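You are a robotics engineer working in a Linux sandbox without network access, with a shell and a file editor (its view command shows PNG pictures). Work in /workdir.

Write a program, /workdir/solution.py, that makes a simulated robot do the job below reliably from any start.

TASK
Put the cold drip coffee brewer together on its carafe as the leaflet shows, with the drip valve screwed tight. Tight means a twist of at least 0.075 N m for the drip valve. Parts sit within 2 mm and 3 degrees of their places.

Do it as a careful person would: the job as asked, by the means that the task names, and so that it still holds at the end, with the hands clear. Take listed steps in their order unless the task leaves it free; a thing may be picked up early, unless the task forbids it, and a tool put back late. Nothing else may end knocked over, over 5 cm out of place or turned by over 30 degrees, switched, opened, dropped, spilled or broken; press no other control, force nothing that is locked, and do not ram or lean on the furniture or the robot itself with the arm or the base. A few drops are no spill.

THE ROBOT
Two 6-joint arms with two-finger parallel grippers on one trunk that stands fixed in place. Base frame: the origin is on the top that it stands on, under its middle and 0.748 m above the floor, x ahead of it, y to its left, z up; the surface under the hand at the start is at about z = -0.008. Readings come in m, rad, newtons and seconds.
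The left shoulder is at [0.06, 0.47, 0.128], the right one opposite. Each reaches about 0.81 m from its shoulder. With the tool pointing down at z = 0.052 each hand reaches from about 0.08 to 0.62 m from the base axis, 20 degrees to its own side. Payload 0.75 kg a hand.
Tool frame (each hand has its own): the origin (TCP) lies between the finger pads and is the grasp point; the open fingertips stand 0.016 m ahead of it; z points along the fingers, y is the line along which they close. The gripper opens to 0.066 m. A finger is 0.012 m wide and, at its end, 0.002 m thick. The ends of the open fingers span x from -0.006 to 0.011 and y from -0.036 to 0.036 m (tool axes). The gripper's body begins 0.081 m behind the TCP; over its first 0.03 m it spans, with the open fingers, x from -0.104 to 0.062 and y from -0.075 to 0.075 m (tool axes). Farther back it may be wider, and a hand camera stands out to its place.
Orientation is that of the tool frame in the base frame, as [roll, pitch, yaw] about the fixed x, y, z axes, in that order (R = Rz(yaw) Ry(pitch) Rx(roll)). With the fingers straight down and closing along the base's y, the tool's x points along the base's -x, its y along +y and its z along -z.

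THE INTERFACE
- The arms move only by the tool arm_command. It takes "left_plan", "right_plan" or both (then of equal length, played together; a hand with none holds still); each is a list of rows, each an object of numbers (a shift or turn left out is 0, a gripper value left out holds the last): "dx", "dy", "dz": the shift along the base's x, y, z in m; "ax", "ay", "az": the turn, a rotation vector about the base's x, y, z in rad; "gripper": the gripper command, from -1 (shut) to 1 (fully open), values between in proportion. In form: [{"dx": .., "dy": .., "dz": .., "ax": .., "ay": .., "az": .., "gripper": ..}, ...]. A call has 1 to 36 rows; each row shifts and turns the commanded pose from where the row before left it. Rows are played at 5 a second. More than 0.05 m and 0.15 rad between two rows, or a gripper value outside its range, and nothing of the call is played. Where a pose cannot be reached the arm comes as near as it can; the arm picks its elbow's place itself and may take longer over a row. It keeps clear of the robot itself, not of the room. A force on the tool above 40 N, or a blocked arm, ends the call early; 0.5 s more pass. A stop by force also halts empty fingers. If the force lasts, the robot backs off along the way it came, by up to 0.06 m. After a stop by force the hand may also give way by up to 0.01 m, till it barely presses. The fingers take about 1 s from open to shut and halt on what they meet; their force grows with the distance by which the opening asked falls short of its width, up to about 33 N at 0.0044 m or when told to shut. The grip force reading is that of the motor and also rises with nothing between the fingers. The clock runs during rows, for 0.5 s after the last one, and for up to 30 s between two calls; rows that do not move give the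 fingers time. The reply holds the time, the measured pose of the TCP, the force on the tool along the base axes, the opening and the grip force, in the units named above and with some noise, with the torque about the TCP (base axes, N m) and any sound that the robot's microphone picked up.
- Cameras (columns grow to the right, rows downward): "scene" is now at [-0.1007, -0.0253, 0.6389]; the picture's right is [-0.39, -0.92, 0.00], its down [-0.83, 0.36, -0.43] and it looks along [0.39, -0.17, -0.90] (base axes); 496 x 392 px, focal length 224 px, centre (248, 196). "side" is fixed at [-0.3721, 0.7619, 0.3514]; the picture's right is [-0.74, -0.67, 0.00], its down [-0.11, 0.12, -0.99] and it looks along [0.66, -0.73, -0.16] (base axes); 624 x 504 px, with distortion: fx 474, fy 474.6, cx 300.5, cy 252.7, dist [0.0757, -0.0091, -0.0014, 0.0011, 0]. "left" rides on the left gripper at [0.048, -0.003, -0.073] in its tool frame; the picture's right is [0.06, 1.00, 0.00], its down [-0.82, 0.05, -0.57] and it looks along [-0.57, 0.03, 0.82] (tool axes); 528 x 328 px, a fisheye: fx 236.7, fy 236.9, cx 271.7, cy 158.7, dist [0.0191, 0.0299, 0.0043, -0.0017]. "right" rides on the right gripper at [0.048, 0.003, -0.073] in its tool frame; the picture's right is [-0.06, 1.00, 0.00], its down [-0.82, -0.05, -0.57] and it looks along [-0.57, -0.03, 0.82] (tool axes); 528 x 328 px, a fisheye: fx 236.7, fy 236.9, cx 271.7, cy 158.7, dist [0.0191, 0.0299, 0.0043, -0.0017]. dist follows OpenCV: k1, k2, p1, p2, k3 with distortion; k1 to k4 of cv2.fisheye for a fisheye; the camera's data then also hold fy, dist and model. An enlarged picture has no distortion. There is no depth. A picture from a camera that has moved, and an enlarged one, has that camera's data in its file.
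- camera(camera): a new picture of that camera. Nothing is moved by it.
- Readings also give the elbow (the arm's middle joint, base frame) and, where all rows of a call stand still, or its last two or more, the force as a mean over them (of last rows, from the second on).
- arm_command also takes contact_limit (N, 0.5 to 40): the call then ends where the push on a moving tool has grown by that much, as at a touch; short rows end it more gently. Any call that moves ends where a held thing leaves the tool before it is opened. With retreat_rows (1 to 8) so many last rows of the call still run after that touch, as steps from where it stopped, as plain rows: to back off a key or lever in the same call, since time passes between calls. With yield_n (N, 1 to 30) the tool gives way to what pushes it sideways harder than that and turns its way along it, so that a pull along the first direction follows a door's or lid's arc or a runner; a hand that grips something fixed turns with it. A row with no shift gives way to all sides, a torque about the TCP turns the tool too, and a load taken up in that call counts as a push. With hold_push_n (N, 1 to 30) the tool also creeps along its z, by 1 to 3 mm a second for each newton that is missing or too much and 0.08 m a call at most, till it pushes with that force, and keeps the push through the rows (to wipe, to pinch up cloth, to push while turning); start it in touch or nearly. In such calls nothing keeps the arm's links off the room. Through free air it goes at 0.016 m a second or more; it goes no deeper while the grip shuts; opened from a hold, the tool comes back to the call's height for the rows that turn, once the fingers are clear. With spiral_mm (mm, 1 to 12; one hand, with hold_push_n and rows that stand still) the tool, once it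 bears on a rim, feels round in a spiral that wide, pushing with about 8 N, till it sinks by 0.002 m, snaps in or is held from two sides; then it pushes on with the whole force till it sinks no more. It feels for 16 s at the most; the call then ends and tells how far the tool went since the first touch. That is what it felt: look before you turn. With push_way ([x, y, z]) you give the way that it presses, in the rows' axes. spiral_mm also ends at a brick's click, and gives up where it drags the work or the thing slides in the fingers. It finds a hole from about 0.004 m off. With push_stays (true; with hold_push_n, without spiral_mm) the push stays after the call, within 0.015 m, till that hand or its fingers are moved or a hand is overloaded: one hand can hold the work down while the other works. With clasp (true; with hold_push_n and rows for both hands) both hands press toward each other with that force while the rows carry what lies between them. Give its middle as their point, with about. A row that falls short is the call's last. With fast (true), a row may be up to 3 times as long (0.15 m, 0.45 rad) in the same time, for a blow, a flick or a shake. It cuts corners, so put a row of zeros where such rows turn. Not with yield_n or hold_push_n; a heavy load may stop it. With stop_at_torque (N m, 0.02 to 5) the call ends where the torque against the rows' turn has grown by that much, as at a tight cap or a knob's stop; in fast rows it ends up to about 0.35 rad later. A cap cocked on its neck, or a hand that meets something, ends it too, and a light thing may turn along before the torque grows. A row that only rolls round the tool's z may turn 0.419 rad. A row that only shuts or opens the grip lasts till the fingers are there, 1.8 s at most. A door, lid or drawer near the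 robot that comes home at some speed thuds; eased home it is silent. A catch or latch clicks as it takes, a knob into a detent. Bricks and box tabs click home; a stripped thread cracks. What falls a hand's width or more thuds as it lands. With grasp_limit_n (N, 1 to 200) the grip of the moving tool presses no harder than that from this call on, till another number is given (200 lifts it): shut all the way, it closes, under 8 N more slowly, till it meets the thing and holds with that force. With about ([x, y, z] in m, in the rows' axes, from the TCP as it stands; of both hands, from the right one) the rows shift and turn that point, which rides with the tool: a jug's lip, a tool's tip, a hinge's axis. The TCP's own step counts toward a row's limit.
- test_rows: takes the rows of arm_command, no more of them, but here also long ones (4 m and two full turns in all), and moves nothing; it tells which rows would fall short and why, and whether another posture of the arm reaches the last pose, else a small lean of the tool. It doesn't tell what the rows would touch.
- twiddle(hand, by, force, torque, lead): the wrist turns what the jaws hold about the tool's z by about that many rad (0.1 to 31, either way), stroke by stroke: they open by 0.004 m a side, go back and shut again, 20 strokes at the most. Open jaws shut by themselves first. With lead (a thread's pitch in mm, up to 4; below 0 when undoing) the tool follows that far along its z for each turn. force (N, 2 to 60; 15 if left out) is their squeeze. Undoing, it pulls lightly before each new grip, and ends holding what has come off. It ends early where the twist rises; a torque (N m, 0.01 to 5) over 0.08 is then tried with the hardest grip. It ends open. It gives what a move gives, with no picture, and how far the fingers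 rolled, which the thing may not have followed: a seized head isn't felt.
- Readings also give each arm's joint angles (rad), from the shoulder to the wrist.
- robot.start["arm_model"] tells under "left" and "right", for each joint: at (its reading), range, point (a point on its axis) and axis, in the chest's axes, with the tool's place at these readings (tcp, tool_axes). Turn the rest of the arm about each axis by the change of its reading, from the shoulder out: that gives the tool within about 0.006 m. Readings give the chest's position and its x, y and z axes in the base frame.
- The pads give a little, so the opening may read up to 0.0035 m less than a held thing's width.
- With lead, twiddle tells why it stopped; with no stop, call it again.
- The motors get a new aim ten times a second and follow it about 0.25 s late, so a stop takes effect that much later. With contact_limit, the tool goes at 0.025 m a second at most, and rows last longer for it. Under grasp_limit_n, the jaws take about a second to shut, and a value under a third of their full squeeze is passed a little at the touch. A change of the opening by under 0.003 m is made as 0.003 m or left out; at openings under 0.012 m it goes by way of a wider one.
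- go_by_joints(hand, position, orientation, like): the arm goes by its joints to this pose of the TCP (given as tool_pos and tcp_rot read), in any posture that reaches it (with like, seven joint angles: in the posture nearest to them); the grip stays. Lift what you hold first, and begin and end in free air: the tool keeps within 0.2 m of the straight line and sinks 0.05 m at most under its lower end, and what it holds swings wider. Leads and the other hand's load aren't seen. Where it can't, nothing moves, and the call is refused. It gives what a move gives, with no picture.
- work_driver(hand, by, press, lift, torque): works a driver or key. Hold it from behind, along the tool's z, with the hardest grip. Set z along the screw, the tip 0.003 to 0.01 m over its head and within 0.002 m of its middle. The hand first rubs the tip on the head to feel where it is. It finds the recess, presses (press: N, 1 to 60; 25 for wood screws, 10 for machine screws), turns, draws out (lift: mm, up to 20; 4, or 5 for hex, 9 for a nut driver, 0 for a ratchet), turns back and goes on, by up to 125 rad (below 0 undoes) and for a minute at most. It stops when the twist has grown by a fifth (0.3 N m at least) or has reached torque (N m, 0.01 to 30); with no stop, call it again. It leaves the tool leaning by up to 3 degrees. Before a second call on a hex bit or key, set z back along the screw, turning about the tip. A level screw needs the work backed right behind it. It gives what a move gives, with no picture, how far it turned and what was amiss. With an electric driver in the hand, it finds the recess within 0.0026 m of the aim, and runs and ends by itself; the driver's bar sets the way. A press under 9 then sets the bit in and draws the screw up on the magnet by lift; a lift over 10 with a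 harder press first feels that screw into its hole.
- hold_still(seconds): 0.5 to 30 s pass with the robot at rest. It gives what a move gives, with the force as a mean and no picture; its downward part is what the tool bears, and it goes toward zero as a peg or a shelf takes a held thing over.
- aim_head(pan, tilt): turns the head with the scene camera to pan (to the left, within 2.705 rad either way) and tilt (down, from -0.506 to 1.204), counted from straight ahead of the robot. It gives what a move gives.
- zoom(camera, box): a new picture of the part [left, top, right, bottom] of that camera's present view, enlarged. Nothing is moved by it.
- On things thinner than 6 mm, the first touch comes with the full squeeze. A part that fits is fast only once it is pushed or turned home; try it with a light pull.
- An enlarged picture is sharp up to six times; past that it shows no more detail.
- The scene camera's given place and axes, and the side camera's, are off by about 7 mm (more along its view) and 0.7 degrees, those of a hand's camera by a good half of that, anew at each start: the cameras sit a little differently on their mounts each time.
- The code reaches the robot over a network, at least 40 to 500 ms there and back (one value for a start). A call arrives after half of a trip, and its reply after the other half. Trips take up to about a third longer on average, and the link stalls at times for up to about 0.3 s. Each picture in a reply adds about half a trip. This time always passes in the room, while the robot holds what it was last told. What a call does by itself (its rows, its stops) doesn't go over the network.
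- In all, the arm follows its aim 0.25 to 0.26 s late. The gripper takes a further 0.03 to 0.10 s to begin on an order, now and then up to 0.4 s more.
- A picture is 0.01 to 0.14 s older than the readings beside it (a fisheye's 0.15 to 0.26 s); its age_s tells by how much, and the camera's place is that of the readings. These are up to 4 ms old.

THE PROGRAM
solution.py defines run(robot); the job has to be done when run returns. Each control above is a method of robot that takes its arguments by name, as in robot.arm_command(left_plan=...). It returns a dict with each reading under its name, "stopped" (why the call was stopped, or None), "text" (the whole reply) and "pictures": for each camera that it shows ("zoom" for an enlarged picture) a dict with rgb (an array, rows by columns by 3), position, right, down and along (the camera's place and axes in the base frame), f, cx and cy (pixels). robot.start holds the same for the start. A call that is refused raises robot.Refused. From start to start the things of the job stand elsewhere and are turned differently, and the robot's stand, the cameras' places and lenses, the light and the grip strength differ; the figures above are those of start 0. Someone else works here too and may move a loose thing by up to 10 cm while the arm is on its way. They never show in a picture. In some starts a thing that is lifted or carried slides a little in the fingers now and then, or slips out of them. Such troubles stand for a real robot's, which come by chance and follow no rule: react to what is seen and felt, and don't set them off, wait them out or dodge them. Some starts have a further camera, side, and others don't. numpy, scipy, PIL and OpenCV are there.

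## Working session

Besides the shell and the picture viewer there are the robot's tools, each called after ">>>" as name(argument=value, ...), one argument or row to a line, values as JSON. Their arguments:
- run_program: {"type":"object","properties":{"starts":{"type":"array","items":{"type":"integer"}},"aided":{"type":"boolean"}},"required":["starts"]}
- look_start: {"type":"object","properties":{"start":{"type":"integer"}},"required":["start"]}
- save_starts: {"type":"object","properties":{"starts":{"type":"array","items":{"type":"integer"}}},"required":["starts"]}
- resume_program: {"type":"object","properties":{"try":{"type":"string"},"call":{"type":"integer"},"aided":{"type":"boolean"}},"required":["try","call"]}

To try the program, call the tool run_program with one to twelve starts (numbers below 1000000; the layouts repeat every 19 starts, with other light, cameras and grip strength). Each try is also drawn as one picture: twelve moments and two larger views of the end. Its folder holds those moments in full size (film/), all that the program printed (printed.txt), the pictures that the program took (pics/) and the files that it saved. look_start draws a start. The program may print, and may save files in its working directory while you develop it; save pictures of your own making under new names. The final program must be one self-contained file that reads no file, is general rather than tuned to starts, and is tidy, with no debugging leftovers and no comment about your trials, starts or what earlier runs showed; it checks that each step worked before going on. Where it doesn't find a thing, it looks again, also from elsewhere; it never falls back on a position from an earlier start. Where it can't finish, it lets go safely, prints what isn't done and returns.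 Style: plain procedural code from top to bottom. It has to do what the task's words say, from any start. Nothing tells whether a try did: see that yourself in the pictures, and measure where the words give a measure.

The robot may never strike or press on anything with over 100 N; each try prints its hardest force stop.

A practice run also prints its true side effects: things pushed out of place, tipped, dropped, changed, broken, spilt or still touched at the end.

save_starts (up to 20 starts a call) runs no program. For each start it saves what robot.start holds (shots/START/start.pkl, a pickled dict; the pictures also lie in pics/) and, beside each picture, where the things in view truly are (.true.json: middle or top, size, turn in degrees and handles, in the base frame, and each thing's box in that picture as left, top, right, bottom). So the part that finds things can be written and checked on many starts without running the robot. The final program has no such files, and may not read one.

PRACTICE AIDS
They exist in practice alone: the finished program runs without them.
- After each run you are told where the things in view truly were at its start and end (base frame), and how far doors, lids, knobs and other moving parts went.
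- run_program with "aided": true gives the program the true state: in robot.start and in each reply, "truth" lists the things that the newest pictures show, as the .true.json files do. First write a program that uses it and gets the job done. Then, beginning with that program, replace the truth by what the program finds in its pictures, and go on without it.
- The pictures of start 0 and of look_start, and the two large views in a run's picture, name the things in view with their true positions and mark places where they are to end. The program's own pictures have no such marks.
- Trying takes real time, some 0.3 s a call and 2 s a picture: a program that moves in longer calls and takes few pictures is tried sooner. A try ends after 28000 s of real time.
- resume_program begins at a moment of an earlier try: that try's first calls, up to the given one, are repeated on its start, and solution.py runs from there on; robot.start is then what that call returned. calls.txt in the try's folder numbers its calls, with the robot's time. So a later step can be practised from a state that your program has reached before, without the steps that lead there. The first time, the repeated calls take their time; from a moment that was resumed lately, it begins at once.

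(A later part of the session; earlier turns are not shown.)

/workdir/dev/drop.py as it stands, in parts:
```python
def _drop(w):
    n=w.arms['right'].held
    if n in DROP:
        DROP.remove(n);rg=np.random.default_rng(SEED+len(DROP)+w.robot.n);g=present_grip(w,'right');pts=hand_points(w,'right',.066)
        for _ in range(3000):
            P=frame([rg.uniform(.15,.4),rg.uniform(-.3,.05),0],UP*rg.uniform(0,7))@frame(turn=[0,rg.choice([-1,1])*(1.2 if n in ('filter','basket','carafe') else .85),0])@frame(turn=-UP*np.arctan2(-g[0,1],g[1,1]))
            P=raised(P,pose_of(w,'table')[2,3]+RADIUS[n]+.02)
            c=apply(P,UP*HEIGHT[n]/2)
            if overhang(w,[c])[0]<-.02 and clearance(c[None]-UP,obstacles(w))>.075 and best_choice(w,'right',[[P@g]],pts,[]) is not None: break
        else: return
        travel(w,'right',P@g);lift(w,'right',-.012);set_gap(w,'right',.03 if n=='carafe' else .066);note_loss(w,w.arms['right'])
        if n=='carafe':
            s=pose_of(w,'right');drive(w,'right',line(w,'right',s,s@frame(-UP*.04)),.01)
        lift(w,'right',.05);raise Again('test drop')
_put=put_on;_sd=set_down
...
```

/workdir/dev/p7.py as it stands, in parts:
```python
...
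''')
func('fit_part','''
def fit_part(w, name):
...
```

>>> run_program(
  starts=[58,65,68,72,73,75,76,77],
)

```text
start 58: the program ran to its end; ended at 1114 s after 578 calls; force stops 0; side effects: none; picture: runs/049_start58/film.png
truly, at the start (base frame, m): glass carafe middle [0.302, -0.255, 0.04], turned 84.0 degrees; wooden collar middle [0.237, -0.096, 0.009], turned -61.0 degrees; grounds basket middle [0.362, -0.151, 0.023], turned 119.0 degrees; mesh filter middle [0.373, 0.045, 0.017], turned -122.0 degrees; drip spreader middle [0.388, -0.063, 0.006], turned 115.0 degrees; drip tank middle [0.188, -0.223, 0.05], turned -110.0 degrees; wooden tank lid middle [0.027, -0.163, 0.01], turned -34.0 degrees; drip valve middle [0.271, -0.466, 0.053], turned 93.0 degrees; arcade stick case middle [0.411, 0.461, 0.043], turned -104.0 degrees; small black button middle [0.339, 0.273, 0.01], turned 76.0 degrees; small black button middle [0.28, 0.287, 0.01], turned 76.0 degrees; shaft sleeve middle [0.424, 0.246, 0.02], turned 76.0 degrees; valve stand middle [0.272, -0.466, 0.02], turned -87.0 degrees; small black button middle [0.325, 0.213, 0.01], turned 76.0 degrees; arcade stick leaflet middle [0.706, 0.388, 0.13], turned -104.0 degrees; dust washer middle [0.41, 0.19, 0.018], turned 76.0 degrees
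truly, at the end (base frame, m): glass carafe middle [0.302, -0.255, 0.04], turned 84.0 degrees; wooden collar middle [0.302, -0.255, 0.086], turned -82.0 degrees; grounds basket middle [0.302, -0.256, 0.074], turned -142.0 degrees; mesh filter middle [0.302, -0.256, 0.071], turned -180.0 degrees; drip spreader middle [0.303, -0.256, 0.103], turned 100.0 degrees; drip tank middle [0.302, -0.255, 0.141], turned -111.0 degrees; wooden tank lid middle [0.303, -0.255, 0.2], turned 56.0 degrees; drip valve middle [0.302, -0.255, 0.184], turned 128.0 degrees; brewer leaflet middle [0.522, -0.238, 0.13], turned -102.0 degrees; arcade stick case middle [0.411, 0.461, 0.043], turned -104.0 degrees; small black button middle [0.28, 0.287, 0.01], turned 76.0 degrees; valve stand middle [0.27, -0.466, 0.02], turned -87.0 degrees; small black button middle [0.339, 0.273, 0.01], turned 76.0 degrees; small orange button middle [0.265, 0.228, 0.01], turned 76.0 degrees; small black button middle [0.325, 0.213, 0.01], turned 76.0 degrees; shaft sleeve middle [0.424, 0.246, 0.02], turned 76.0 degrees
Not done: screw the valve tight (test over).
Not done: clear the hands (test over).
real 1644 s, calls 766 s

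start 65: the program ran to its end; ended at 1292 s after 612 calls; force stops 0; side effects: none; picture: runs/049_start65/film.png
truly, at the start (base frame, m): glass carafe middle [0.071, -0.156, 0.036], turned -63.0 degrees; wooden collar middle [0.129, 0.014, 0.005], turned -146.0 degrees; grounds basket middle [0.261, -0.035, 0.02], turned 30.0 degrees; mesh filter middle [0.31, 0.045, 0.014], turned -96.0 degrees; drip spreader middle [0.317, 0.114, 0.002], turned -95.0 degrees; drip tank middle [0.28, -0.171, 0.047], turned 37.0 degrees; wooden tank lid middle [0.406, -0.177, 0.007], turned 117.0 degrees; drip valve middle [0.319, -0.335, 0.049], turned 78.0 degrees; valve stand middle [0.32, -0.335, 0.016], turned -102.0 degrees; ball top middle [0.403, 0.258, 0.018], turned 82.0 degrees; small orange button middle [0.316, 0.278, 0.006], turned 82.0 degrees; small black button middle [0.256, 0.287, 0.006], turned 82.0 degrees; brewer leaflet middle [0.579, -0.143, 0.126], turned -99.0 degrees; small black button middle [0.325, 0.338, 0.006], turned 82.0 degrees; dust washer middle [0.413, 0.323, 0.015], turned 82.0 degrees; tea set leaflet middle [0.331, -0.627, 0.126], turned -98.0 degrees
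truly, at the end (base frame, m): glass carafe middle [0.071, -0.156, 0.036], turned -63.0 degrees; wooden collar middle [0.072, -0.156, 0.082], turned -17.0 degrees; grounds basket middle [0.072, -0.156, 0.071], turned -150.0 degrees; mesh filter middle [0.071, -0.156, 0.068], turned 10.0 degrees; drip spreader middle [0.072, -0.157, 0.1], turned -155.0 degrees; drip tank middle [0.072, -0.155, 0.138], turned 107.0 degrees; wooden tank lid middle [0.073, -0.155, 0.197], turned 97.0 degrees; drip valve middle [0.072, -0.155, 0.18], turned -51.0 degrees; small black button middle [0.274, 0.408, 0.006], turned 82.0 degrees; small black button middle [0.334, 0.399, 0.006], turned 82.0 degrees; small orange button middle [0.265, 0.347, 0.006], turned 82.0 degrees; small black button middle [0.325, 0.338, 0.006], turned 82.0 degrees; arcade stick case middle [0.387, 0.593, 0.039], turned -98.0 degrees; shaft sleeve middle [0.421, 0.381, 0.016], turned 82.0 degrees; small black button middle [0.256, 0.287, 0.006], turned 82.0 degrees; small orange button middle [0.316, 0.278, 0.006], turned 82.0 degrees
Not done: screw the valve tight (test over).
Not done: clear the hands (test over).
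real 1702 s, calls 872 s

start 68: the program ran to its end; ended at 665 s after 402 calls; force stops 0; side effects: wj basket is still touched; picture: runs/049_start68/film.png
truly, at the start (base frame, m): glass carafe middle [0.159, 0.059, 0.035], turned 164.0 degrees; wooden collar middle [0.362, -0.086, 0.004], turned -71.0 degrees; grounds basket middle [0.352, 0.022, 0.019], turned -19.0 degrees; mesh filter middle [0.373, 0.156, 0.013], turned -66.0 degrees; drip spreader middle [0.161, 0.182, 0.001], turned -46.0 degrees; drip tank middle [0.209, -0.068, 0.046], turned 90.0 degrees; wooden tank lid middle [0.334, -0.204, 0.006], turned 169.0 degrees; drip valve middle [0.203, -0.306, 0.048], turned 114.0 degrees; ball top middle [0.413, 0.27, 0.017], turned 82.0 degrees; small orange button middle [0.326, 0.288, 0.005], turned 82.0 degrees; small black button middle [0.265, 0.296, 0.005], turned 82.0 degrees; dust washer middle [0.422, 0.335, 0.014], turned 82.0 degrees; small black button middle [0.334, 0.349, 0.005], turned 82.0 degrees; peg board middle [0.422, 0.333, 0.005], turned -98.0 degrees; small orange button middle [0.274, 0.357, 0.005], turned 82.0 degrees; shaft sleeve middle [0.43, 0.392, 0.015], turned 82.0 degrees
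truly, at the end (base frame, m): glass carafe middle [0.118, -0.167, 0.035], turned 104.0 degrees; wooden collar middle [0.118, -0.168, 0.081], turned -31.0 degrees; grounds basket middle [0.372, -0.064, 0.018], turned -33.0 degrees; mesh filter middle [0.373, 0.156, 0.013], turned -66.0 degrees; drip spreader middle [0.161, 0.182, 0.001], turned -46.0 degrees; drip tank middle [0.229, -0.018, 0.046], turned 92.0 degrees; wooden tank lid middle [0.334, -0.204, 0.006], turned 169.0 degrees; drip valve middle [0.203, -0.306, 0.048], turned 114.0 degrees; brewer leaflet middle [0.604, -0.105, 0.125], turned -98.0 degrees; small black button middle [0.282, 0.417, 0.005], turned 82.0 degrees; small black button middle [0.342, 0.409, 0.005], turned 82.0 degrees; small orange button middle [0.274, 0.357, 0.005], turned 82.0 degrees; valve stand middle [0.204, -0.305, 0.015], turned -66.0 degrees; ball top middle [0.413, 0.27, 0.017], turned 82.0 degrees; small black button middle [0.334, 0.349, 0.005], turned 82.0 degrees; small black button middle [0.265, 0.296, 0.005], turned 82.0 degrees
Not done: fit the basket, fit the filter, fit the spreader, fit the tank, fit the lid, fit the valve, screw the valve tight (the fingers did not close on the basket where they should).
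Not done: clear the hands (test over).
real 868 s, calls 405 s

start 72: the program ran to its end; ended at 1718 s after 850 calls; force stops 0; side effects: none; picture: runs/049_start72/film.png
truly, at the start (base frame, m): glass carafe middle [0.205, -0.105, 0.039], turned -40.0 degrees; wooden collar middle [0.252, 0.026, 0.008], turned -84.0 degrees; grounds basket middle [0.335, -0.077, 0.023], turned 5.0 degrees; mesh filter middle [0.259, 0.209, 0.017], turned 19.0 degrees; drip spreader middle [0.425, 0.15, 0.005], turned -179.0 degrees; drip tank middle [0.414, -0.176, 0.05], turned 18.0 degrees; wooden tank lid middle [0.431, 0.013, 0.01], turned -44.0 degrees; drip valve middle [0.233, -0.288, 0.052], turned 59.0 degrees; ball top middle [0.398, 0.272, 0.021], turned 89.0 degrees; valve stand middle [0.234, -0.288, 0.019], turned -121.0 degrees; small orange button middle [0.309, 0.281, 0.009], turned 89.0 degrees; small black button middle [0.248, 0.283, 0.009], turned 89.0 degrees; dust washer middle [0.4, 0.338, 0.018], turned 89.0 degrees; small black button middle [0.311, 0.342, 0.009], turned 89.0 degrees; peg board middle [0.4, 0.336, 0.009], turned -91.0 degrees; brewer leaflet middle [0.628, -0.079, 0.129], turned -91.0 degrees
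truly, at the end (base frame, m): glass carafe middle [0.205, -0.105, 0.039], turned -40.0 degrees; wooden collar middle [0.206, -0.105, 0.085], turned -86.0 degrees; grounds basket middle [0.205, -0.105, 0.074], turned 140.0 degrees; mesh filter middle [0.204, -0.105, 0.071], turned -27.0 degrees; drip spreader middle [0.205, -0.105, 0.103], turned 162.0 degrees; drip tank middle [0.206, -0.105, 0.141], turned -42.0 degrees; wooden tank lid middle [0.206, -0.105, 0.2], turned -41.0 degrees; drip valve middle [0.149, -0.289, 0.004], turned -110.0 degrees; brewer leaflet middle [0.628, -0.079, 0.129], turned -91.0 degrees; small black button middle [0.251, 0.405, 0.009], turned 89.0 degrees; small black button middle [0.312, 0.403, 0.009], turned 89.0 degrees; valve stand middle [0.232, -0.289, 0.019], turned -121.0 degrees; small orange button middle [0.25, 0.344, 0.009], turned 89.0 degrees; small black button middle [0.311, 0.342, 0.009], turned 89.0 degrees; shaft sleeve middle [0.401, 0.396, 0.019], turned 89.0 degrees; arcade stick case middle [0.341, 0.603, 0.042], turned -91.0 degrees
Not done: fit the valve, screw the valve tight (the valve is not where it was).
Not done: clear the hands (test over).
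real 2306 s, calls 1044 s

start 73: the program ran to its end; ended at 1297 s after 663 calls; force stops 0; side effects: none; picture: runs/049_start73/film.png
truly, at the start (base frame, m): glass carafe middle [0.377, -0.1, 0.043], turned -128.0 degrees; wooden collar middle [0.325, 0.077, 0.012], turned -105.0 degrees; grounds basket middle [0.438, 0.13, 0.026], turned 123.0 degrees; mesh filter middle [0.46, 0.043, 0.02], turned 112.0 degrees; drip spreader middle [0.214, 0.088, 0.009], turned 67.0 degrees; drip tank middle [0.214, -0.165, 0.053], turned -2.0 degrees; wooden tank lid middle [0.14, -0.036, 0.013], turned -169.0 degrees; drip valve middle [0.327, -0.28, 0.056], turned 121.0 degrees; small orange button middle [0.32, 0.301, 0.013], turned 87.0 degrees; ball top middle [0.408, 0.289, 0.025], turned 87.0 degrees; small black button middle [0.259, 0.304, 0.013], turned 87.0 degrees; small black button middle [0.323, 0.361, 0.013], turned 87.0 degrees; dust washer middle [0.412, 0.355, 0.021], turned 87.0 degrees; valve stand middle [0.328, -0.279, 0.023], turned -59.0 degrees; small orange button middle [0.262, 0.365, 0.013], turned 87.0 degrees; peg board middle [0.412, 0.353, 0.013], turned -93.0 degrees
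truly, at the end (base frame, m): glass carafe middle [0.193, -0.301, 0.043], turned -130.0 degrees; wooden collar middle [0.194, -0.301, 0.089], turned -61.0 degrees; grounds basket middle [0.195, -0.3, 0.077], turned 62.0 degrees; mesh filter middle [0.194, -0.3, 0.074], turned -168.0 degrees; drip spreader middle [0.195, -0.3, 0.106], turned 57.0 degrees; drip tank middle [0.194, -0.301, 0.144], turned 99.0 degrees; wooden tank lid middle [0.195, -0.301, 0.203], turned -149.0 degrees; drip valve middle [0.194, -0.301, 0.187], turned -48.0 degrees; small black button middle [0.266, 0.426, 0.013], turned 87.0 degrees; valve stand middle [0.327, -0.28, 0.023], turned -59.0 degrees; small black button middle [0.326, 0.422, 0.013], turned 87.0 degrees; small orange button middle [0.262, 0.365, 0.013], turned 87.0 degrees; small black button middle [0.323, 0.361, 0.013], turned 87.0 degrees; shaft sleeve middle [0.415, 0.413, 0.023], turned 87.0 degrees; small black button middle [0.259, 0.304, 0.013], turned 87.0 degrees; arcade stick case middle [0.361, 0.621, 0.046], turned -93.0 degrees
Not done: screw the valve tight (test over).
Not done: clear the hands (test over).
real 1754 s, calls 869 s

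start 75: the program ran to its end; ended at 983 s after 591 calls; force stops 0; side effects: none; picture: runs/049_start75/film.png
truly, at the start (base frame, m): glass carafe middle [0.217, -0.216, 0.036], turned -30.0 degrees; wooden collar middle [0.136, 0.103, 0.005], turned 14.0 degrees; grounds basket middle [0.174, -0.009, 0.019], turned 36.0 degrees; mesh filter middle [0.357, 0.04, 0.013], turned 56.0 degrees; drip spreader middle [0.267, 0.083, 0.002], turned -111.0 degrees; drip tank middle [0.359, -0.083, 0.046], turned 81.0 degrees; wooden tank lid middle [0.448, -0.246, 0.006], turned 132.0 degrees; drip valve middle [0.351, -0.216, 0.049], turned 98.0 degrees; shaft sleeve middle [0.415, 0.43, 0.016], turned 89.0 degrees; small black button middle [0.326, 0.437, 0.006], turned 89.0 degrees; dust washer middle [0.414, 0.372, 0.014], turned 89.0 degrees; peg board middle [0.414, 0.37, 0.006], turned -91.0 degrees; small black button middle [0.325, 0.376, 0.006], turned 89.0 degrees; small black button middle [0.265, 0.438, 0.006], turned 89.0 degrees; ball top middle [0.413, 0.306, 0.018], turned 89.0 degrees; small orange button middle [0.264, 0.377, 0.006], turned 89.0 degrees
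truly, at the end (base frame, m): glass carafe middle [0.218, -0.216, 0.036], turned -31.0 degrees; wooden collar middle [0.219, -0.216, 0.082], turned -91.0 degrees; grounds basket middle [0.219, -0.216, 0.07], turned -160.0 degrees; mesh filter middle [0.218, -0.216, 0.067], turned -14.0 degrees; drip spreader middle [0.218, -0.217, 0.099], turned -122.0 degrees; drip tank middle [0.218, -0.216, 0.137], turned -137.0 degrees; wooden tank lid middle [0.218, -0.217, 0.196], turned 33.0 degrees; drip valve middle [0.218, -0.216, 0.18], turned 42.0 degrees; small black button middle [0.265, 0.438, 0.006], turned 89.0 degrees; small black button middle [0.326, 0.437, 0.006], turned 89.0 degrees; valve stand middle [0.351, -0.216, 0.016], turned -83.0 degrees; small orange button middle [0.264, 0.377, 0.006], turned 89.0 degrees; small black button middle [0.325, 0.376, 0.006], turned 89.0 degrees; shaft sleeve middle [0.415, 0.43, 0.016], turned 89.0 degrees; small black button middle [0.263, 0.316, 0.006], turned 89.0 degrees; small orange button middle [0.324, 0.315, 0.006], turned 89.0 degrees
Not done: screw the valve tight (test over).
Not done: clear the hands (test over).
real 1600 s, calls 727 s

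start 76: the program ran to its end; ended at 973 s after 519 calls; force stops 0; side effects: none; picture: runs/049_start76/film.png
truly, at the start (base frame, m): glass carafe middle [0.133, -0.227, 0.038], turned -19.0 degrees; wooden collar middle [0.184, -0.097, 0.007], turned 153.0 degrees; grounds basket middle [0.292, -0.099, 0.022], turned 164.0 degrees; mesh filter middle [0.335, 0.04, 0.016], turned 157.0 degrees; drip spreader middle [0.444, 0.006, 0.004], turned -74.0 degrees; drip tank middle [0.319, -0.276, 0.049], turned -141.0 degrees; wooden tank lid middle [0.191, -0.365, 0.009], turned 86.0 degrees; drip valve middle [0.352, -0.43, 0.051], turned 57.0 degrees; arcade stick case middle [0.361, 0.508, 0.041], turned -96.0 degrees; valve stand middle [0.353, -0.431, 0.018], turned -123.0 degrees; shaft sleeve middle [0.405, 0.297, 0.018], turned 84.0 degrees; small black button middle [0.317, 0.312, 0.008], turned 84.0 degrees; arcade stick leaflet middle [0.663, 0.477, 0.129], turned -96.0 degrees; small black button middle [0.256, 0.318, 0.008], turned 84.0 degrees; dust washer middle [0.399, 0.24, 0.017], turned 84.0 degrees; small black button middle [0.311, 0.251, 0.008], turned 84.0 degrees
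truly, at the end (base frame, m): glass carafe middle [0.133, -0.227, 0.038], turned -19.0 degrees; wooden collar middle [0.133, -0.227, 0.084], turned 152.0 degrees; grounds basket middle [0.133, -0.227, 0.073], turned 82.0 degrees; mesh filter middle [0.133, -0.226, 0.07], turned -9.0 degrees; drip spreader middle [0.133, -0.226, 0.102], turned -133.0 degrees; drip tank middle [0.133, -0.226, 0.14], turned 173.0 degrees; wooden tank lid middle [0.133, -0.227, 0.199], turned 155.0 degrees; drip valve middle [0.133, -0.226, 0.182], turned -150.0 degrees; arcade stick case middle [0.361, 0.508, 0.041], turned -96.0 degrees; small black button middle [0.256, 0.318, 0.008], turned 84.0 degrees; small black button middle [0.317, 0.312, 0.008], turned 84.0 degrees; small orange button middle [0.25, 0.257, 0.008], turned 84.0 degrees; shaft sleeve middle [0.405, 0.297, 0.018], turned 84.0 degrees; small black button middle [0.311, 0.251, 0.008], turned 84.0 degrees; dust washer middle [0.399, 0.24, 0.017], turned 84.0 degrees; small black button middle [0.244, 0.196, 0.008], turned 84.0 degrees
Not done: screw the valve tight (test over).
Not done: clear the hands (test over).
real 1582 s, calls 693 s

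start 77: the program ran to its end; ended at 904 s after 529 calls; force stops 0; side effects: none; picture: runs/049_start77/film.png
truly, at the start (base frame, m): glass carafe middle [0.302, -0.255, 0.033], turned 84.0 degrees; wooden collar middle [0.238, -0.096, 0.002], turned -61.0 degrees; grounds basket middle [0.362, -0.151, 0.017], turned 119.0 degrees; mesh filter middle [0.373, 0.045, 0.01], turned -122.0 degrees; drip spreader middle [0.388, -0.063, -0.001], turned 115.0 degrees; drip tank middle [0.188, -0.223, 0.043], turned -110.0 degrees; wooden tank lid middle [0.027, -0.163, 0.003], turned -34.0 degrees; drip valve middle [0.271, -0.466, 0.046], turned 93.0 degrees; arcade stick case middle [0.411, 0.461, 0.036], turned -104.0 degrees; valve stand middle [0.272, -0.466, 0.013], turned -87.0 degrees; small black button middle [0.339, 0.273, 0.003], turned 76.0 degrees; shaft sleeve middle [0.424, 0.246, 0.013], turned 76.0 degrees; small black button middle [0.28, 0.287, 0.003], turned 76.0 degrees; tea set leaflet middle [0.238, -0.748, 0.123], turned -104.0 degrees; brewer leaflet middle [0.522, -0.238, 0.123], turned -102.0 degrees; arcade stick leaflet middle [0.705, 0.388, 0.123], turned -104.0 degrees
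truly, at the end (base frame, m): glass carafe middle [0.302, -0.255, 0.033], turned 84.0 degrees; wooden collar middle [0.302, -0.254, 0.079], turned -82.0 degrees; grounds basket middle [0.302, -0.254, 0.068], turned 164.0 degrees; mesh filter middle [0.302, -0.254, 0.064], turned 138.0 degrees; drip spreader middle [0.303, -0.254, 0.096], turned 95.0 degrees; drip tank middle [0.303, -0.254, 0.134], turned -18.0 degrees; wooden tank lid middle [0.302, -0.253, 0.193], turned 56.0 degrees; drip valve middle [0.303, -0.254, 0.177], turned -92.0 degrees; brewer leaflet middle [0.522, -0.238, 0.123], turned -102.0 degrees; arcade stick case middle [0.411, 0.461, 0.036], turned -104.0 degrees; valve stand middle [0.271, -0.466, 0.013], turned -87.0 degrees; small black button middle [0.28, 0.287, 0.003], turned 76.0 degrees; small black button middle [0.339, 0.273, 0.003], turned 76.0 degrees; small orange button middle [0.265, 0.228, 0.003], turned 76.0 degrees; small black button middle [0.324, 0.213, 0.003], turned 76.0 degrees; shaft sleeve middle [0.424, 0.246, 0.013], turned 76.0 degrees
Not done: screw the valve tight (test over).
Not done: clear the hands (test over).
real 1451 s, calls 641 s
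```

```bash
cd /workdir && for s in 58 65 68 72 73 75 76 77; do echo -n "$s: "; grep -h -E "!!|STEP" runs/049_start$s/trace.txt | sed "s/  */ /g; s/Again//; s/'fit_part', //; s/stopped in row.*left the tool.*/SLIP/; s/[()'!]//g; s/the //g; s/STEP//; s/test drop/D/; s/where they should//; s/is not where it was/gone/" | cut -c1-60 | tr '\n' ';' | tr -s ' '; echo; done; grep -h -E "search basket|obs basket|set_gap 0|!!|lower" runs/049_start68/trace.txt | awk '$1>150' | sed 's/  */ /g; s/-0\.0\b/0/g; s/ d \[[^]]*\]//' | cut -c1-80 | head -16;  grep -h -E "search valve|obs valve|set_gap 0|!!|lower" runs/049_start72/trace.txt | sed -n '/obs valve.*on right/,$p' | sed 's/  */ /g; s/-0\.0\b/0/g; s/ d \[[^]]*\]//' | cut -c1-80 | sed -n 3,24p
```

```text
58:  2 collar; 54 basket; 161 filter; 198 filter gone; 320 spreader; 352 tank; 443 lid; 474 valve;
65:  2 collar; 57 basket; 167 filter; 284 spreader; 341 tank; 447 lid; 468 SLIP; 530 valve;
68:  2 collar; 92 basket; 162 basket gone; 195 fingers did not close on basket ; 245 fingers did not close on basket ; 286 fingers did not close on basket ; 322 fingers did not close on basket ; 365 fingers did not close on basket ; 402 fingers did not close on basket ;
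72:  2 collar; 56 basket; 60 basket gone; 154 SLIP; 213 filter; 304 fingers met something over filter; 339 fingers met something over filter; 379 fingers met something over filter; 465 spreader; 530 tank; 625 lid; 682 valve; 721 valve gone; 741 valve gone; 767 valve gone; 787 valve gone; 805 I cannot get at valve; 830 valve gone; 850 valve gone;
73:  2 collar; 115 basket; 245 filter; 327 fingers met something over filter; 414 spreader; 441 tank; 536 lid; 565 valve; 605 valve gone;
75:  2 collar; 56 basket; 123 arm fell short; 167 basket does not go into its place; 245 filter; 312 spreader; 345 tank; 451 lid; 482 valve;
76:  2 collar; 53 basket; 153 filter; 258 spreader; 312 tank; 409 lid; 440 valve;
77:  2 collar; 53 basket; 150 filter; 286 spreader; 317 tank; 419 lid; 450 valve;
 158 lower [0.7 1.1 1.1][0.6 -0.2 -0.1] n=7
 162 obs basket 0.22 0.22 on table [330.0 -90.0 -0.2] ax [0 0.0]
 162 !! Again('the basket is not where it was')
 180 search basket 1 scene 0.62 [16 -600]
 180 search basket 33 scene 0.86 [350 -74]
 180 obs basket 0.84 on table [349.8 -74.0 23.0] ax [48.3 30.3]
 183 obs basket 0.61 0.61 on table [349.8 -74.0 23.0] ax [48.4 30.1]
 185 obs basket 0.63 0.63 on table [350.0 -73.6 23.1] ax [48.4 30.1]
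 194 lower [-0.8 -0.5 0.9][-0.2 0.1 0.1] n=7
 195 set_gap 0.0->53.2 n=1
 195 !! Again('the fingers did not close on the basket where they should')
 220 search basket 1 scene 0.62 [18 -594]
 220 search basket 33 scene 0.85 [350 -70]
 220 obs basket 0.85 on table [348.3 -70.8 23.0] ax [48.1 30.7]
 230 obs basket 0.65 0.65 on table [349.8 -75.2 22.9] ax [48.3 30.3]
 232 obs basket 0.64 0.64 on table [349.8 -75.2 22.9] ax [48.3 30.3]
 719 search valve 1 scene 0.59 [270 -86]
 719 search valve 65 scene 0.73 [530 -245]
 719 search valve 505 scene 0.81 [528 -243]
 719 obs valve 0.84 on table [527.8 -185.0 5.5] ax [-31.3 34.8]
 721 obs valve 0.20 0.37 on table [527.8 -185.0 5.5] ax [-31.3 34.8]
 721 !! Again('the valve is not where it was')
 739 search valve 1 scene 0.58 [270 -86]
 739 search valve 65 scene 0.71 [530 -245]
 739 search valve 505 scene 0.82 [531 -190]
 739 obs valve 0.83 on table [533.2 -190.9 0.0] ax [-30.4 36.8]
 741 obs valve 0.22 0.44 on table [533.2 -190.9 0.0] ax [-30.4 36.8]
 741 !! Again('the valve is not where it was')
 759 search valve 1 scene 0.59 [192 -134]
 759 search valve 65 scene 0.69 [528 -241]
 759 search valve 505 scene 0.82 [531 -188]
 759 obs valve 0.82 on table [529.8 -187.6 0.6] ax [-31.6 35.3]
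 767 obs valve 0.23 0.38 on table [536.3 -196.2 3.5] ax [-32.0 35.6]
 767 !! Again('the valve is not where it was')
 785 search valve 1 scene 0.58 [274 -90]
 785 search valve 65 scene 0.71 [529 -251]
 785 search valve 505 scene 0.78 [533 -249]
 785 obs valve 0.82 on table [532.8 -198.5 5.3] ax [-28.6 40.2]
```

```bash
cd /workdir && ls && wc -l src/* && cat dev/final.sh dev/d.sh && cat src/a_base.py
```

```text
__pycache__
dev
final_v4.py
final_v5.py
m0.png
m1.png
pics
runs
shots
show.py
solution.py
src
src_v1
src_v2
src_v3
src_v4
src_v5
start0
  323 src/a_base.py
  302 src/b_vision.py
  216 src/c_motion.py
  162 src/d_survey.py
  164 src/e_skills.py
  278 src/f_job.py
 1445 total
cd /workdir; python - <<'P'
import glob
open('solution.py','w').write('\n\n\n'.join(open(f).read().strip('\n') for f in sorted(glob.glob('src/*.py')))+'\n')
P
python -m py_compile solution.py
cd /workdir; (echo "RESUME=$1;DROP=$2;STOP=$3;SEED=${4:-0}"; cat src/*.py dev/tail0.py dev/tail.py dev/drop.py) > solution.py; python -m py_compile solution.py
"""Puts the cold drip brewer together on its carafe and screws the drip valve tight.

Every part is a body of revolution, so it is found by fitting its outline to the edges in a picture.
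One Kalman filter holds the places of the parts and the errors of the arms and cameras.
"""
from types import SimpleNamespace

import cv2
import numpy as np
from numpy.linalg import inv, norm, solve
from scipy.spatial import ConvexHull
from scipy.spatial.transform import Rotation

MM = 0.001
UP = np.array([0.0, 0.0, 1.0])

# ---------------------------------------------------------------- the parts (mm)

# Cross-sections as (radius, height). Solid ones hide what lies behind them, glass does not.
# The parts are searched for in this order, so that the spreader cannot be taken for the basket's rim.
SOLID = {
    "collar": [[(24.15, 0), (30.4, 0), (32.2, 1.8), (32.2, 9), (41, 9), (41, 22), (40, 23), (32.85, 23),
                (31.65, 21.8), (31.65, 14), (25.15, 14), (24.15, 13), (24.15, 0)]],
    "lid": [[(3.8, 0), (25.9, 0), (27.3, 1.4), (27.3, 6.9), (31, 6.9), (31, 11.9), (30, 13), (12, 13),
             (12, 25), (11, 26), (5.5, 26), (3.8, 24), (3.8, 0)]],
    "spreader": [[(0, 0), (18.5, 0), (19.7, 1.2), (19.7, 6), (24.5, 6), (24.5, 17), (21.4, 17), (21.4, 8),
                  (0, 8)]],
    "basket": [[(0, 0), (21.4, 0), (23.35, 1.9), (23.35, 40), (27, 40), (27, 42.1), (23.35, 42.1),
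                (23.35, 52), (21.25, 52), (20.3, 50.9), (20.3, 3), (0, 3)]],
    "tank": [[(4, 33.4), (7, 33.4), (7, 50.1), (5.65, 50.1), (4, 47.6), (4, 33.4)],
             [(31.01, 2.2), (31.1, 2.2), (31.1, 12.1), (31.01, 12.1), (31.01, 2.2)]],
    "stand": [[(0, 0), (28, 0), (28, 12), (10.95, 12), (10.95, 45), (0, 45)]],
    "valve": [[(0, 0), (2, 0), (3, 2), (3, 85), (9, 85), (10.55, 85.7), (11, 87), (11, 101.2),
               (10.35, 102.3), (8.9, 103), (0, 103)]],
    "filter": [[(0, 0), (18.5, 0), (19.6, 0.9), (19.6, 2.9), (1.95, 2.9), (1.95, 28.5), (6, 29), (6.5, 29.8),
                (6.5, 38.6), (6.2, 39.5), (5, 40), (0, 40)]],
    "carafe": [],
}
GLASS = {
    "carafe": [[(0, 0), (38, 0), (43, 5.6), (43, 51.2), (36, 69), (36, 84.2), (34.5, 85), (33, 84.2),
                (33, 68.5), (39.9, 50.9), (39.9, 8.6), (0, 8.6)]],
    "tank": [[(31, 12.01), (31, 106), (27.85, 106)], [(31, 93.5)], [(31, 92)], [(27.85, 36.1)]],
}
# Corners (section, index) so gentle that they show only on the silhouette.
GENTLE = {
    "carafe": [(0, i) for i in (2, 3, 4, 8, 9)],
    "filter": [(0, i) for i in range(5, 11)],
    "valve": [(0, i) for i in range(4, 10)],
    "tank": [(0, 0), (2, 0)],
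    "stand": [(0, 3)],
    "basket": [(0, 4)],
}
SECTIONS = {name: [np.array(s) * MM for s in SOLID[name] + GLASS.get(name, [])] for name in SOLID}
RADIUS = {name: np.vstack(SECTIONS[name])[:, 0].max() for name in SOLID}
HEIGHT = {name: np.vstack(SECTIONS[name])[:, 1].max() for name in SOLID}

# The leaflet's steps: what each part sits on, and how high its foot lies above that part's foot.
STEPS = {
    "collar": ("carafe", 76.5), "basket": ("collar", -24.8), "filter": ("basket", 2.5), "spreader": ("basket", 45.6),
    "tank": ("collar", 14), "lid": ("tank", 99), "valve": ("tank", 43.5),
}
VALVE_IN_STAND = 3.7
# The tilt (rad) of a part that lies on its side.
LYING = {"basket": 1.4753, "filter": 1.9225, "tank": 1.5719, "valve": 1.477}
TIGHT = 0.075   # N m

# The share of a part's outline that has to lie on edges for the head's camera to be sure of it.
SURE = {"collar": 0.62, "lid": 0.66, "basket": 0.64, "tank": 0.6, "spreader": 0.74, "stand": 0.7, "valve": 0.75,
        "filter": 0.72, "carafe": 0.54}

# How a part is held: distance of the grip from its axis (a wall is pinched where the part is too wide),
# height of the fingertips, width between them, and how much wider they open to let go.
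GRIPS = {
    "carafe": (34.5, 75, 3, 16), "collar": (32.6, 6.5, 17, 14), "basket": (0, 44.3, 46.7, 6),
    "filter": (0, 33.5, 13, 4.2), "spreader": (0, 7, 49, 10), "tank": (0, 86, 62, 8), "lid": (0, 15.5, 24, 14),
    "valve": (0, 88, 22, 14),
}

# ---------------------------------------------------------------- the robot (m)

SHOULDER = {"left": np.array([0.06, 0.47, 0.1278]), "right": np.array([0.06, -0.47, 0.1278])}
UPPER_ARM, UPPER_LEAN, FOREARM, HAND = 0.3059, 0.1962, 0.3, 0.1998
WRIST_REACH, LINK_RADIUS = 0.582, 0.04
JOINT_LOW = np.array([-2.9, -1.7, 0.1, -1.4, -1.7, -2.85])
JOINT_HIGH = np.array([2.9, 1.18, 3.0, 1.4, 2.13, 2.85])
FULL_GAP = 0.066
STROKE = 2.75                           # how far the wrist rolls to either side when screwing
STIFFNESS = 120                         # of the shoulder and the elbow, N m / rad
TIPS = np.array([0.004, 0.0, 0.016])    # the point between the fingertips, in the tool frame
HAND_VIEW = [150, 0, 390, 150]          # the part of a hand camera's view that shows the work
# Upright cylinders (x, y, radius, top) around the head's pole and the arms' feet.
OWN_BODY = [(0, 0, 0.055, 0.06), (0, 0, 0.035, 0.16), (-0.035, 0, 0.035, 1), (0.06, 0.47, 0.075, 0.18),
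            (0.06, -0.47, 0.075, 0.18)]


class GiveUp(Exception):
    """The job cannot be finished."""


    """A step did not work and has to be tried anew."""


# ---------------------------------------------------------------- frames and kinematics

def rot(vector):
    return cv2.Rodrigues(np.array(vector, float))[0]


def frame(shift=(0, 0, 0), turn=(0, 0, 0)):
    pose = np.eye(4)
    pose[:3, :3] = turn if np.ndim(turn) == 2 else rot(turn)
    pose[:3, 3] = shift
    return pose


def apply(pose, points):
    return points @ pose[:3, :3].T + pose[:3, 3]


def nudged(pose, step):
    """The pose shifted and turned about its own origin by six numbers."""
    return frame(pose[:3, 3] + step[:3], rot(step[3:]) @ pose[:3, :3])


def step_between(start, end):
    turn = Rotation.from_matrix(end[:3, :3] @ start[:3, :3].T).as_rotvec()
    return np.r_[end[:3, 3] - start[:3, 3], turn]


def raised(pose, by):
    return frame(UP * by) @ pose


def tilt_of(pose):
    return np.arccos(np.clip(pose[2, 2], -1, 1))


def elbow_of(hand, q):
    return SHOULDER[hand] + rot([0, 0, q[0]]) @ rot([0, q[1] + UPPER_LEAN, 0])[:, 2] * UPPER_ARM


def forward(hand, q):
    forearm = rot([0, 0, q[0]]) @ rot([0, q[1] + q[2], 0])
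    tool = forearm @ rot([0, 0, q[3]]) @ rot([0, q[4], 0]) @ rot([0, 0, q[5]])
    return frame(elbow_of(hand, q) + forearm[:, 2] * FOREARM + tool[:, 2] * HAND, tool)


def wrist_of(hand, pose):
    return pose[:3, 3] - pose[:3, 2] * HAND - SHOULDER[hand]


def inverse(hand, pose):
    wrist = wrist_of(hand, pose)
    waist = np.arctan2(wrist[1], wrist[0])
    bend = np.arccos(min(1, (wrist @ wrist - UPPER_ARM ** 2 - FOREARM ** 2) / (2 * UPPER_ARM * FOREARM)))
    upper = np.arctan2(norm(wrist[:2]), wrist[2])
    upper -= np.arctan2(FOREARM * np.sin(bend), UPPER_ARM + FOREARM * np.cos(bend))
    rest = (rot([0, 0, waist]) @ rot([0, upper + bend, 0])).T @ pose[:3, :3]
    return np.array([waist, upper - UPPER_LEAN, bend + UPPER_LEAN, np.arctan2(rest[1, 2], rest[0, 2]),
                     tilt_of(rest), np.arctan2(rest[2, 1], -rest[2, 0])])


# ---------------------------------------------------------------- what the robot believes

NOWHERE = frame([-9, 0, 0])


def new_world(robot):
    """All that is known: the filter's state, what rests on what, and the last readings."""
    w = SimpleNamespace(robot=robot, slot={}, arms={}, random=np.random.default_rng(0), failures=0,
                        first_overview=None, overview=None, places=[])
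    w.spread = {"table": [0.01], "scene": [0.008] * 3 + [0.014] * 3}
    for hand in SHOULDER:
        w.spread[hand, "joints"] = [0.04, 0.025, 0.025, 0.08, 0.04, 0.04]
        w.spread[hand, "sag"] = [0.01, 0.01]
        w.spread[hand, "base"] = [0.007] * 3 + [0.015, 0.015, 0]
        w.spread[hand, "tool"] = [0.003] * 3 + [0.005] * 3
        w.spread[hand, "wander"] = [0.0008] * 3 + [0.003] * 3
        w.spread[hand, "camera"] = [0.004] * 3 + [0.005] * 3
        arm = w.arms[hand] = SimpleNamespace(held=None, open_gap=FULL_GAP, way=np.ones(6, int))
        arm.lag = np.array([[-2, 4, -12, -2, -2, -2], [2, 11, 0, 2, 2, 2]]) * 0.001
    size = 0
    for key, spread in {**w.spread, **{name: [0] * 6 for name in SOLID}}.items():
        w.slot[key] = slice(size, size + len(spread))
        size += len(spread)
    w.mean, w.cov = np.zeros(size), np.zeros((size, size))
    w.rests = {name: ("table", NOWHERE) for name in SOLID}
    start_afresh(w)
    rest_on(w, "valve", "stand", frame(UP * VALVE_IN_STAND * MM), doubt(1.5, 0.5, 0.015))
    take_readings(w, robot.start)
    for hand, arm in w.arms.items():
        arm.order, arm.last_look = arm.q, arm.q
        arm.mount = inv(forward(hand, arm.q)) @ given_camera(robot.start["pictures"][hand])
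    return w


def take_readings(w, reply):
    for hand, arm in w.arms.items():
        turn = Rotation.from_euler("xyz", reply[hand + "_tcp_rot"]).as_matrix()
        arm.q = inverse(hand, frame(reply[hand + "_tool_pos"], turn))
        arm.posture = reply[hand + "_joint angles"]
        arm.gap = reply[hand + "_finger_gap"]
        arm.push = reply[hand + "_wrist_force"][2]
        arm.twist = -turn[:, 2] @ reply[hand + "_wrist_torque"]


def given_camera(picture):
    axes = np.array([picture["right"], picture["down"], picture["along"]]).T
    return frame(picture["position"], Rotation.from_matrix(axes).as_matrix())


def loosen(w, key, spread, keep=1.0):
    """Keeps that share of what is known about an entry of the state, and adds new doubt to it."""
    slot = w.slot[key]
    w.mean[slot] *= keep
    w.cov[slot] *= keep
    w.cov[:, slot] *= keep
    w.cov[slot, slot] += np.diag(np.square(spread))


def doubt(sideways, along, tilt, spin=0):
    return [sideways * MM, sideways * MM, along * MM, tilt, tilt, spin]


def play_in_hand(name, mm):
    """How a part may move between the fingers. The valve's lean hardly shows in a picture, so it is allowed little."""
    return doubt(mm, 1.4 * mm, mm * (0.008 if name == "valve" else 0.028))


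def rest_on(w, name, parent, pose, spread):
    """From now on the part goes with its parent (table, part or hand), in whose frame it has this pose."""
    w.rests[name] = (parent, pose)
    loosen(w, name, spread, keep=0)


def lose_sight_of(w, name):
    rest_on(w, name, "table", NOWHERE, doubt(0, 0, 0))
    w.surveyed = False


def start_afresh(w):
    """Forgets where the things stand and what was learnt about the arms and cameras."""
    for key, spread in w.spread.items():
        loosen(w, key, spread, keep=0)
    for name in on_table(w):
        lose_sight_of(w, name)
    for arm in w.arms.values():
        arm.known = False


def sure(w, name):
    """The score that proves a part. After failures a little less will do, in case the light is poor."""
    return SURE[name] - 0.02 * min(w.failures, 4)


def lost(w):
    return [name for name in on_table(w) if w.rests[name][1][0, 3] == NOWHERE[0, 3]]


def true_tool(w, hand, q, state=None):
    """Where the tool really is when the motors read q."""
    state = w.mean if state is None else state
    joints, sag, base, tool, wander = (state[w.slot[hand, k]] for k in ("joints", "sag", "base", "tool", "wander"))
    forearm_load = 0.5 * np.sin(q[1] + q[2])
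    q = q + joints + [0, sag[0] * (0.9 * np.sin(q[1] + UPPER_LEAN) + forearm_load), sag[1] * forearm_load, 0, 0, 0]
    stand = nudged(frame(SHOULDER[hand]), base) @ frame(-SHOULDER[hand])
    return nudged(stand @ forward(hand, q), wander) @ frame(tool[:3], tool[3:])


def joints_for(w, hand, pose):
    """What the motors must read for the tool really to be at this pose."""
    aim = pose
    for _ in range(5):
        q = inverse(hand, aim)
        aim = pose @ inv(true_tool(w, hand, q)) @ forward(hand, q)
    return inverse(hand, aim)


def pose_of(w, name, state=None):
    """The pose of the table, a tool or a part in the base frame.

    A part's error is a shift of its top and a turn about it, in the table's axes or else in its own.
    """
    state = w.mean if state is None else state
    if name == "table":
        return frame(UP * state[w.slot["table"]])
    if name in w.arms:
        return true_tool(w, name, w.arms[name].q, state)
    parent, pose = w.rests[name]
    top, error = UP * HEIGHT[name], state[w.slot[name]]
    at_top = nudged(pose @ frame(top), error) if parent == "table" else pose @ nudged(frame(top), error)
    return pose_of(w, parent, state) @ at_top @ frame(-top)


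def camera_of(w, view, state=None):
    state = w.mean if state is None else state
    if view.camera == "scene":
        return view.given @ nudged(np.eye(4), state[w.slot["scene"]])
    mount = nudged(w.arms[view.camera].mount, state[w.slot[view.camera, "camera"]])
    return pose_of(w, view.camera, state) @ mount


def pile(w, name):
    """The part and all that rests on it."""
    return [name] + [above for child, (parent, _) in w.rests.items() if parent == name for above in pile(w, child)]


def on_table(w):
    return [name for name in SOLID if w.rests[name][0] == "table"]


def is_toppled(w, name):
    """Whether the part does not stand upright, or is held as it was picked up from there."""
    parent, pose = w.rests[name]
    return abs(pose[2, 2]) < np.cos(0.1 if parent == "table" else 0.7)


def is_propped(w, name):
    """Whether the part leans on something, neither standing nor lying."""
    return name in on_table(w) and 0.1 < tilt_of(w.rests[name][1]) < LYING.get(name, np.pi) - 0.1
```

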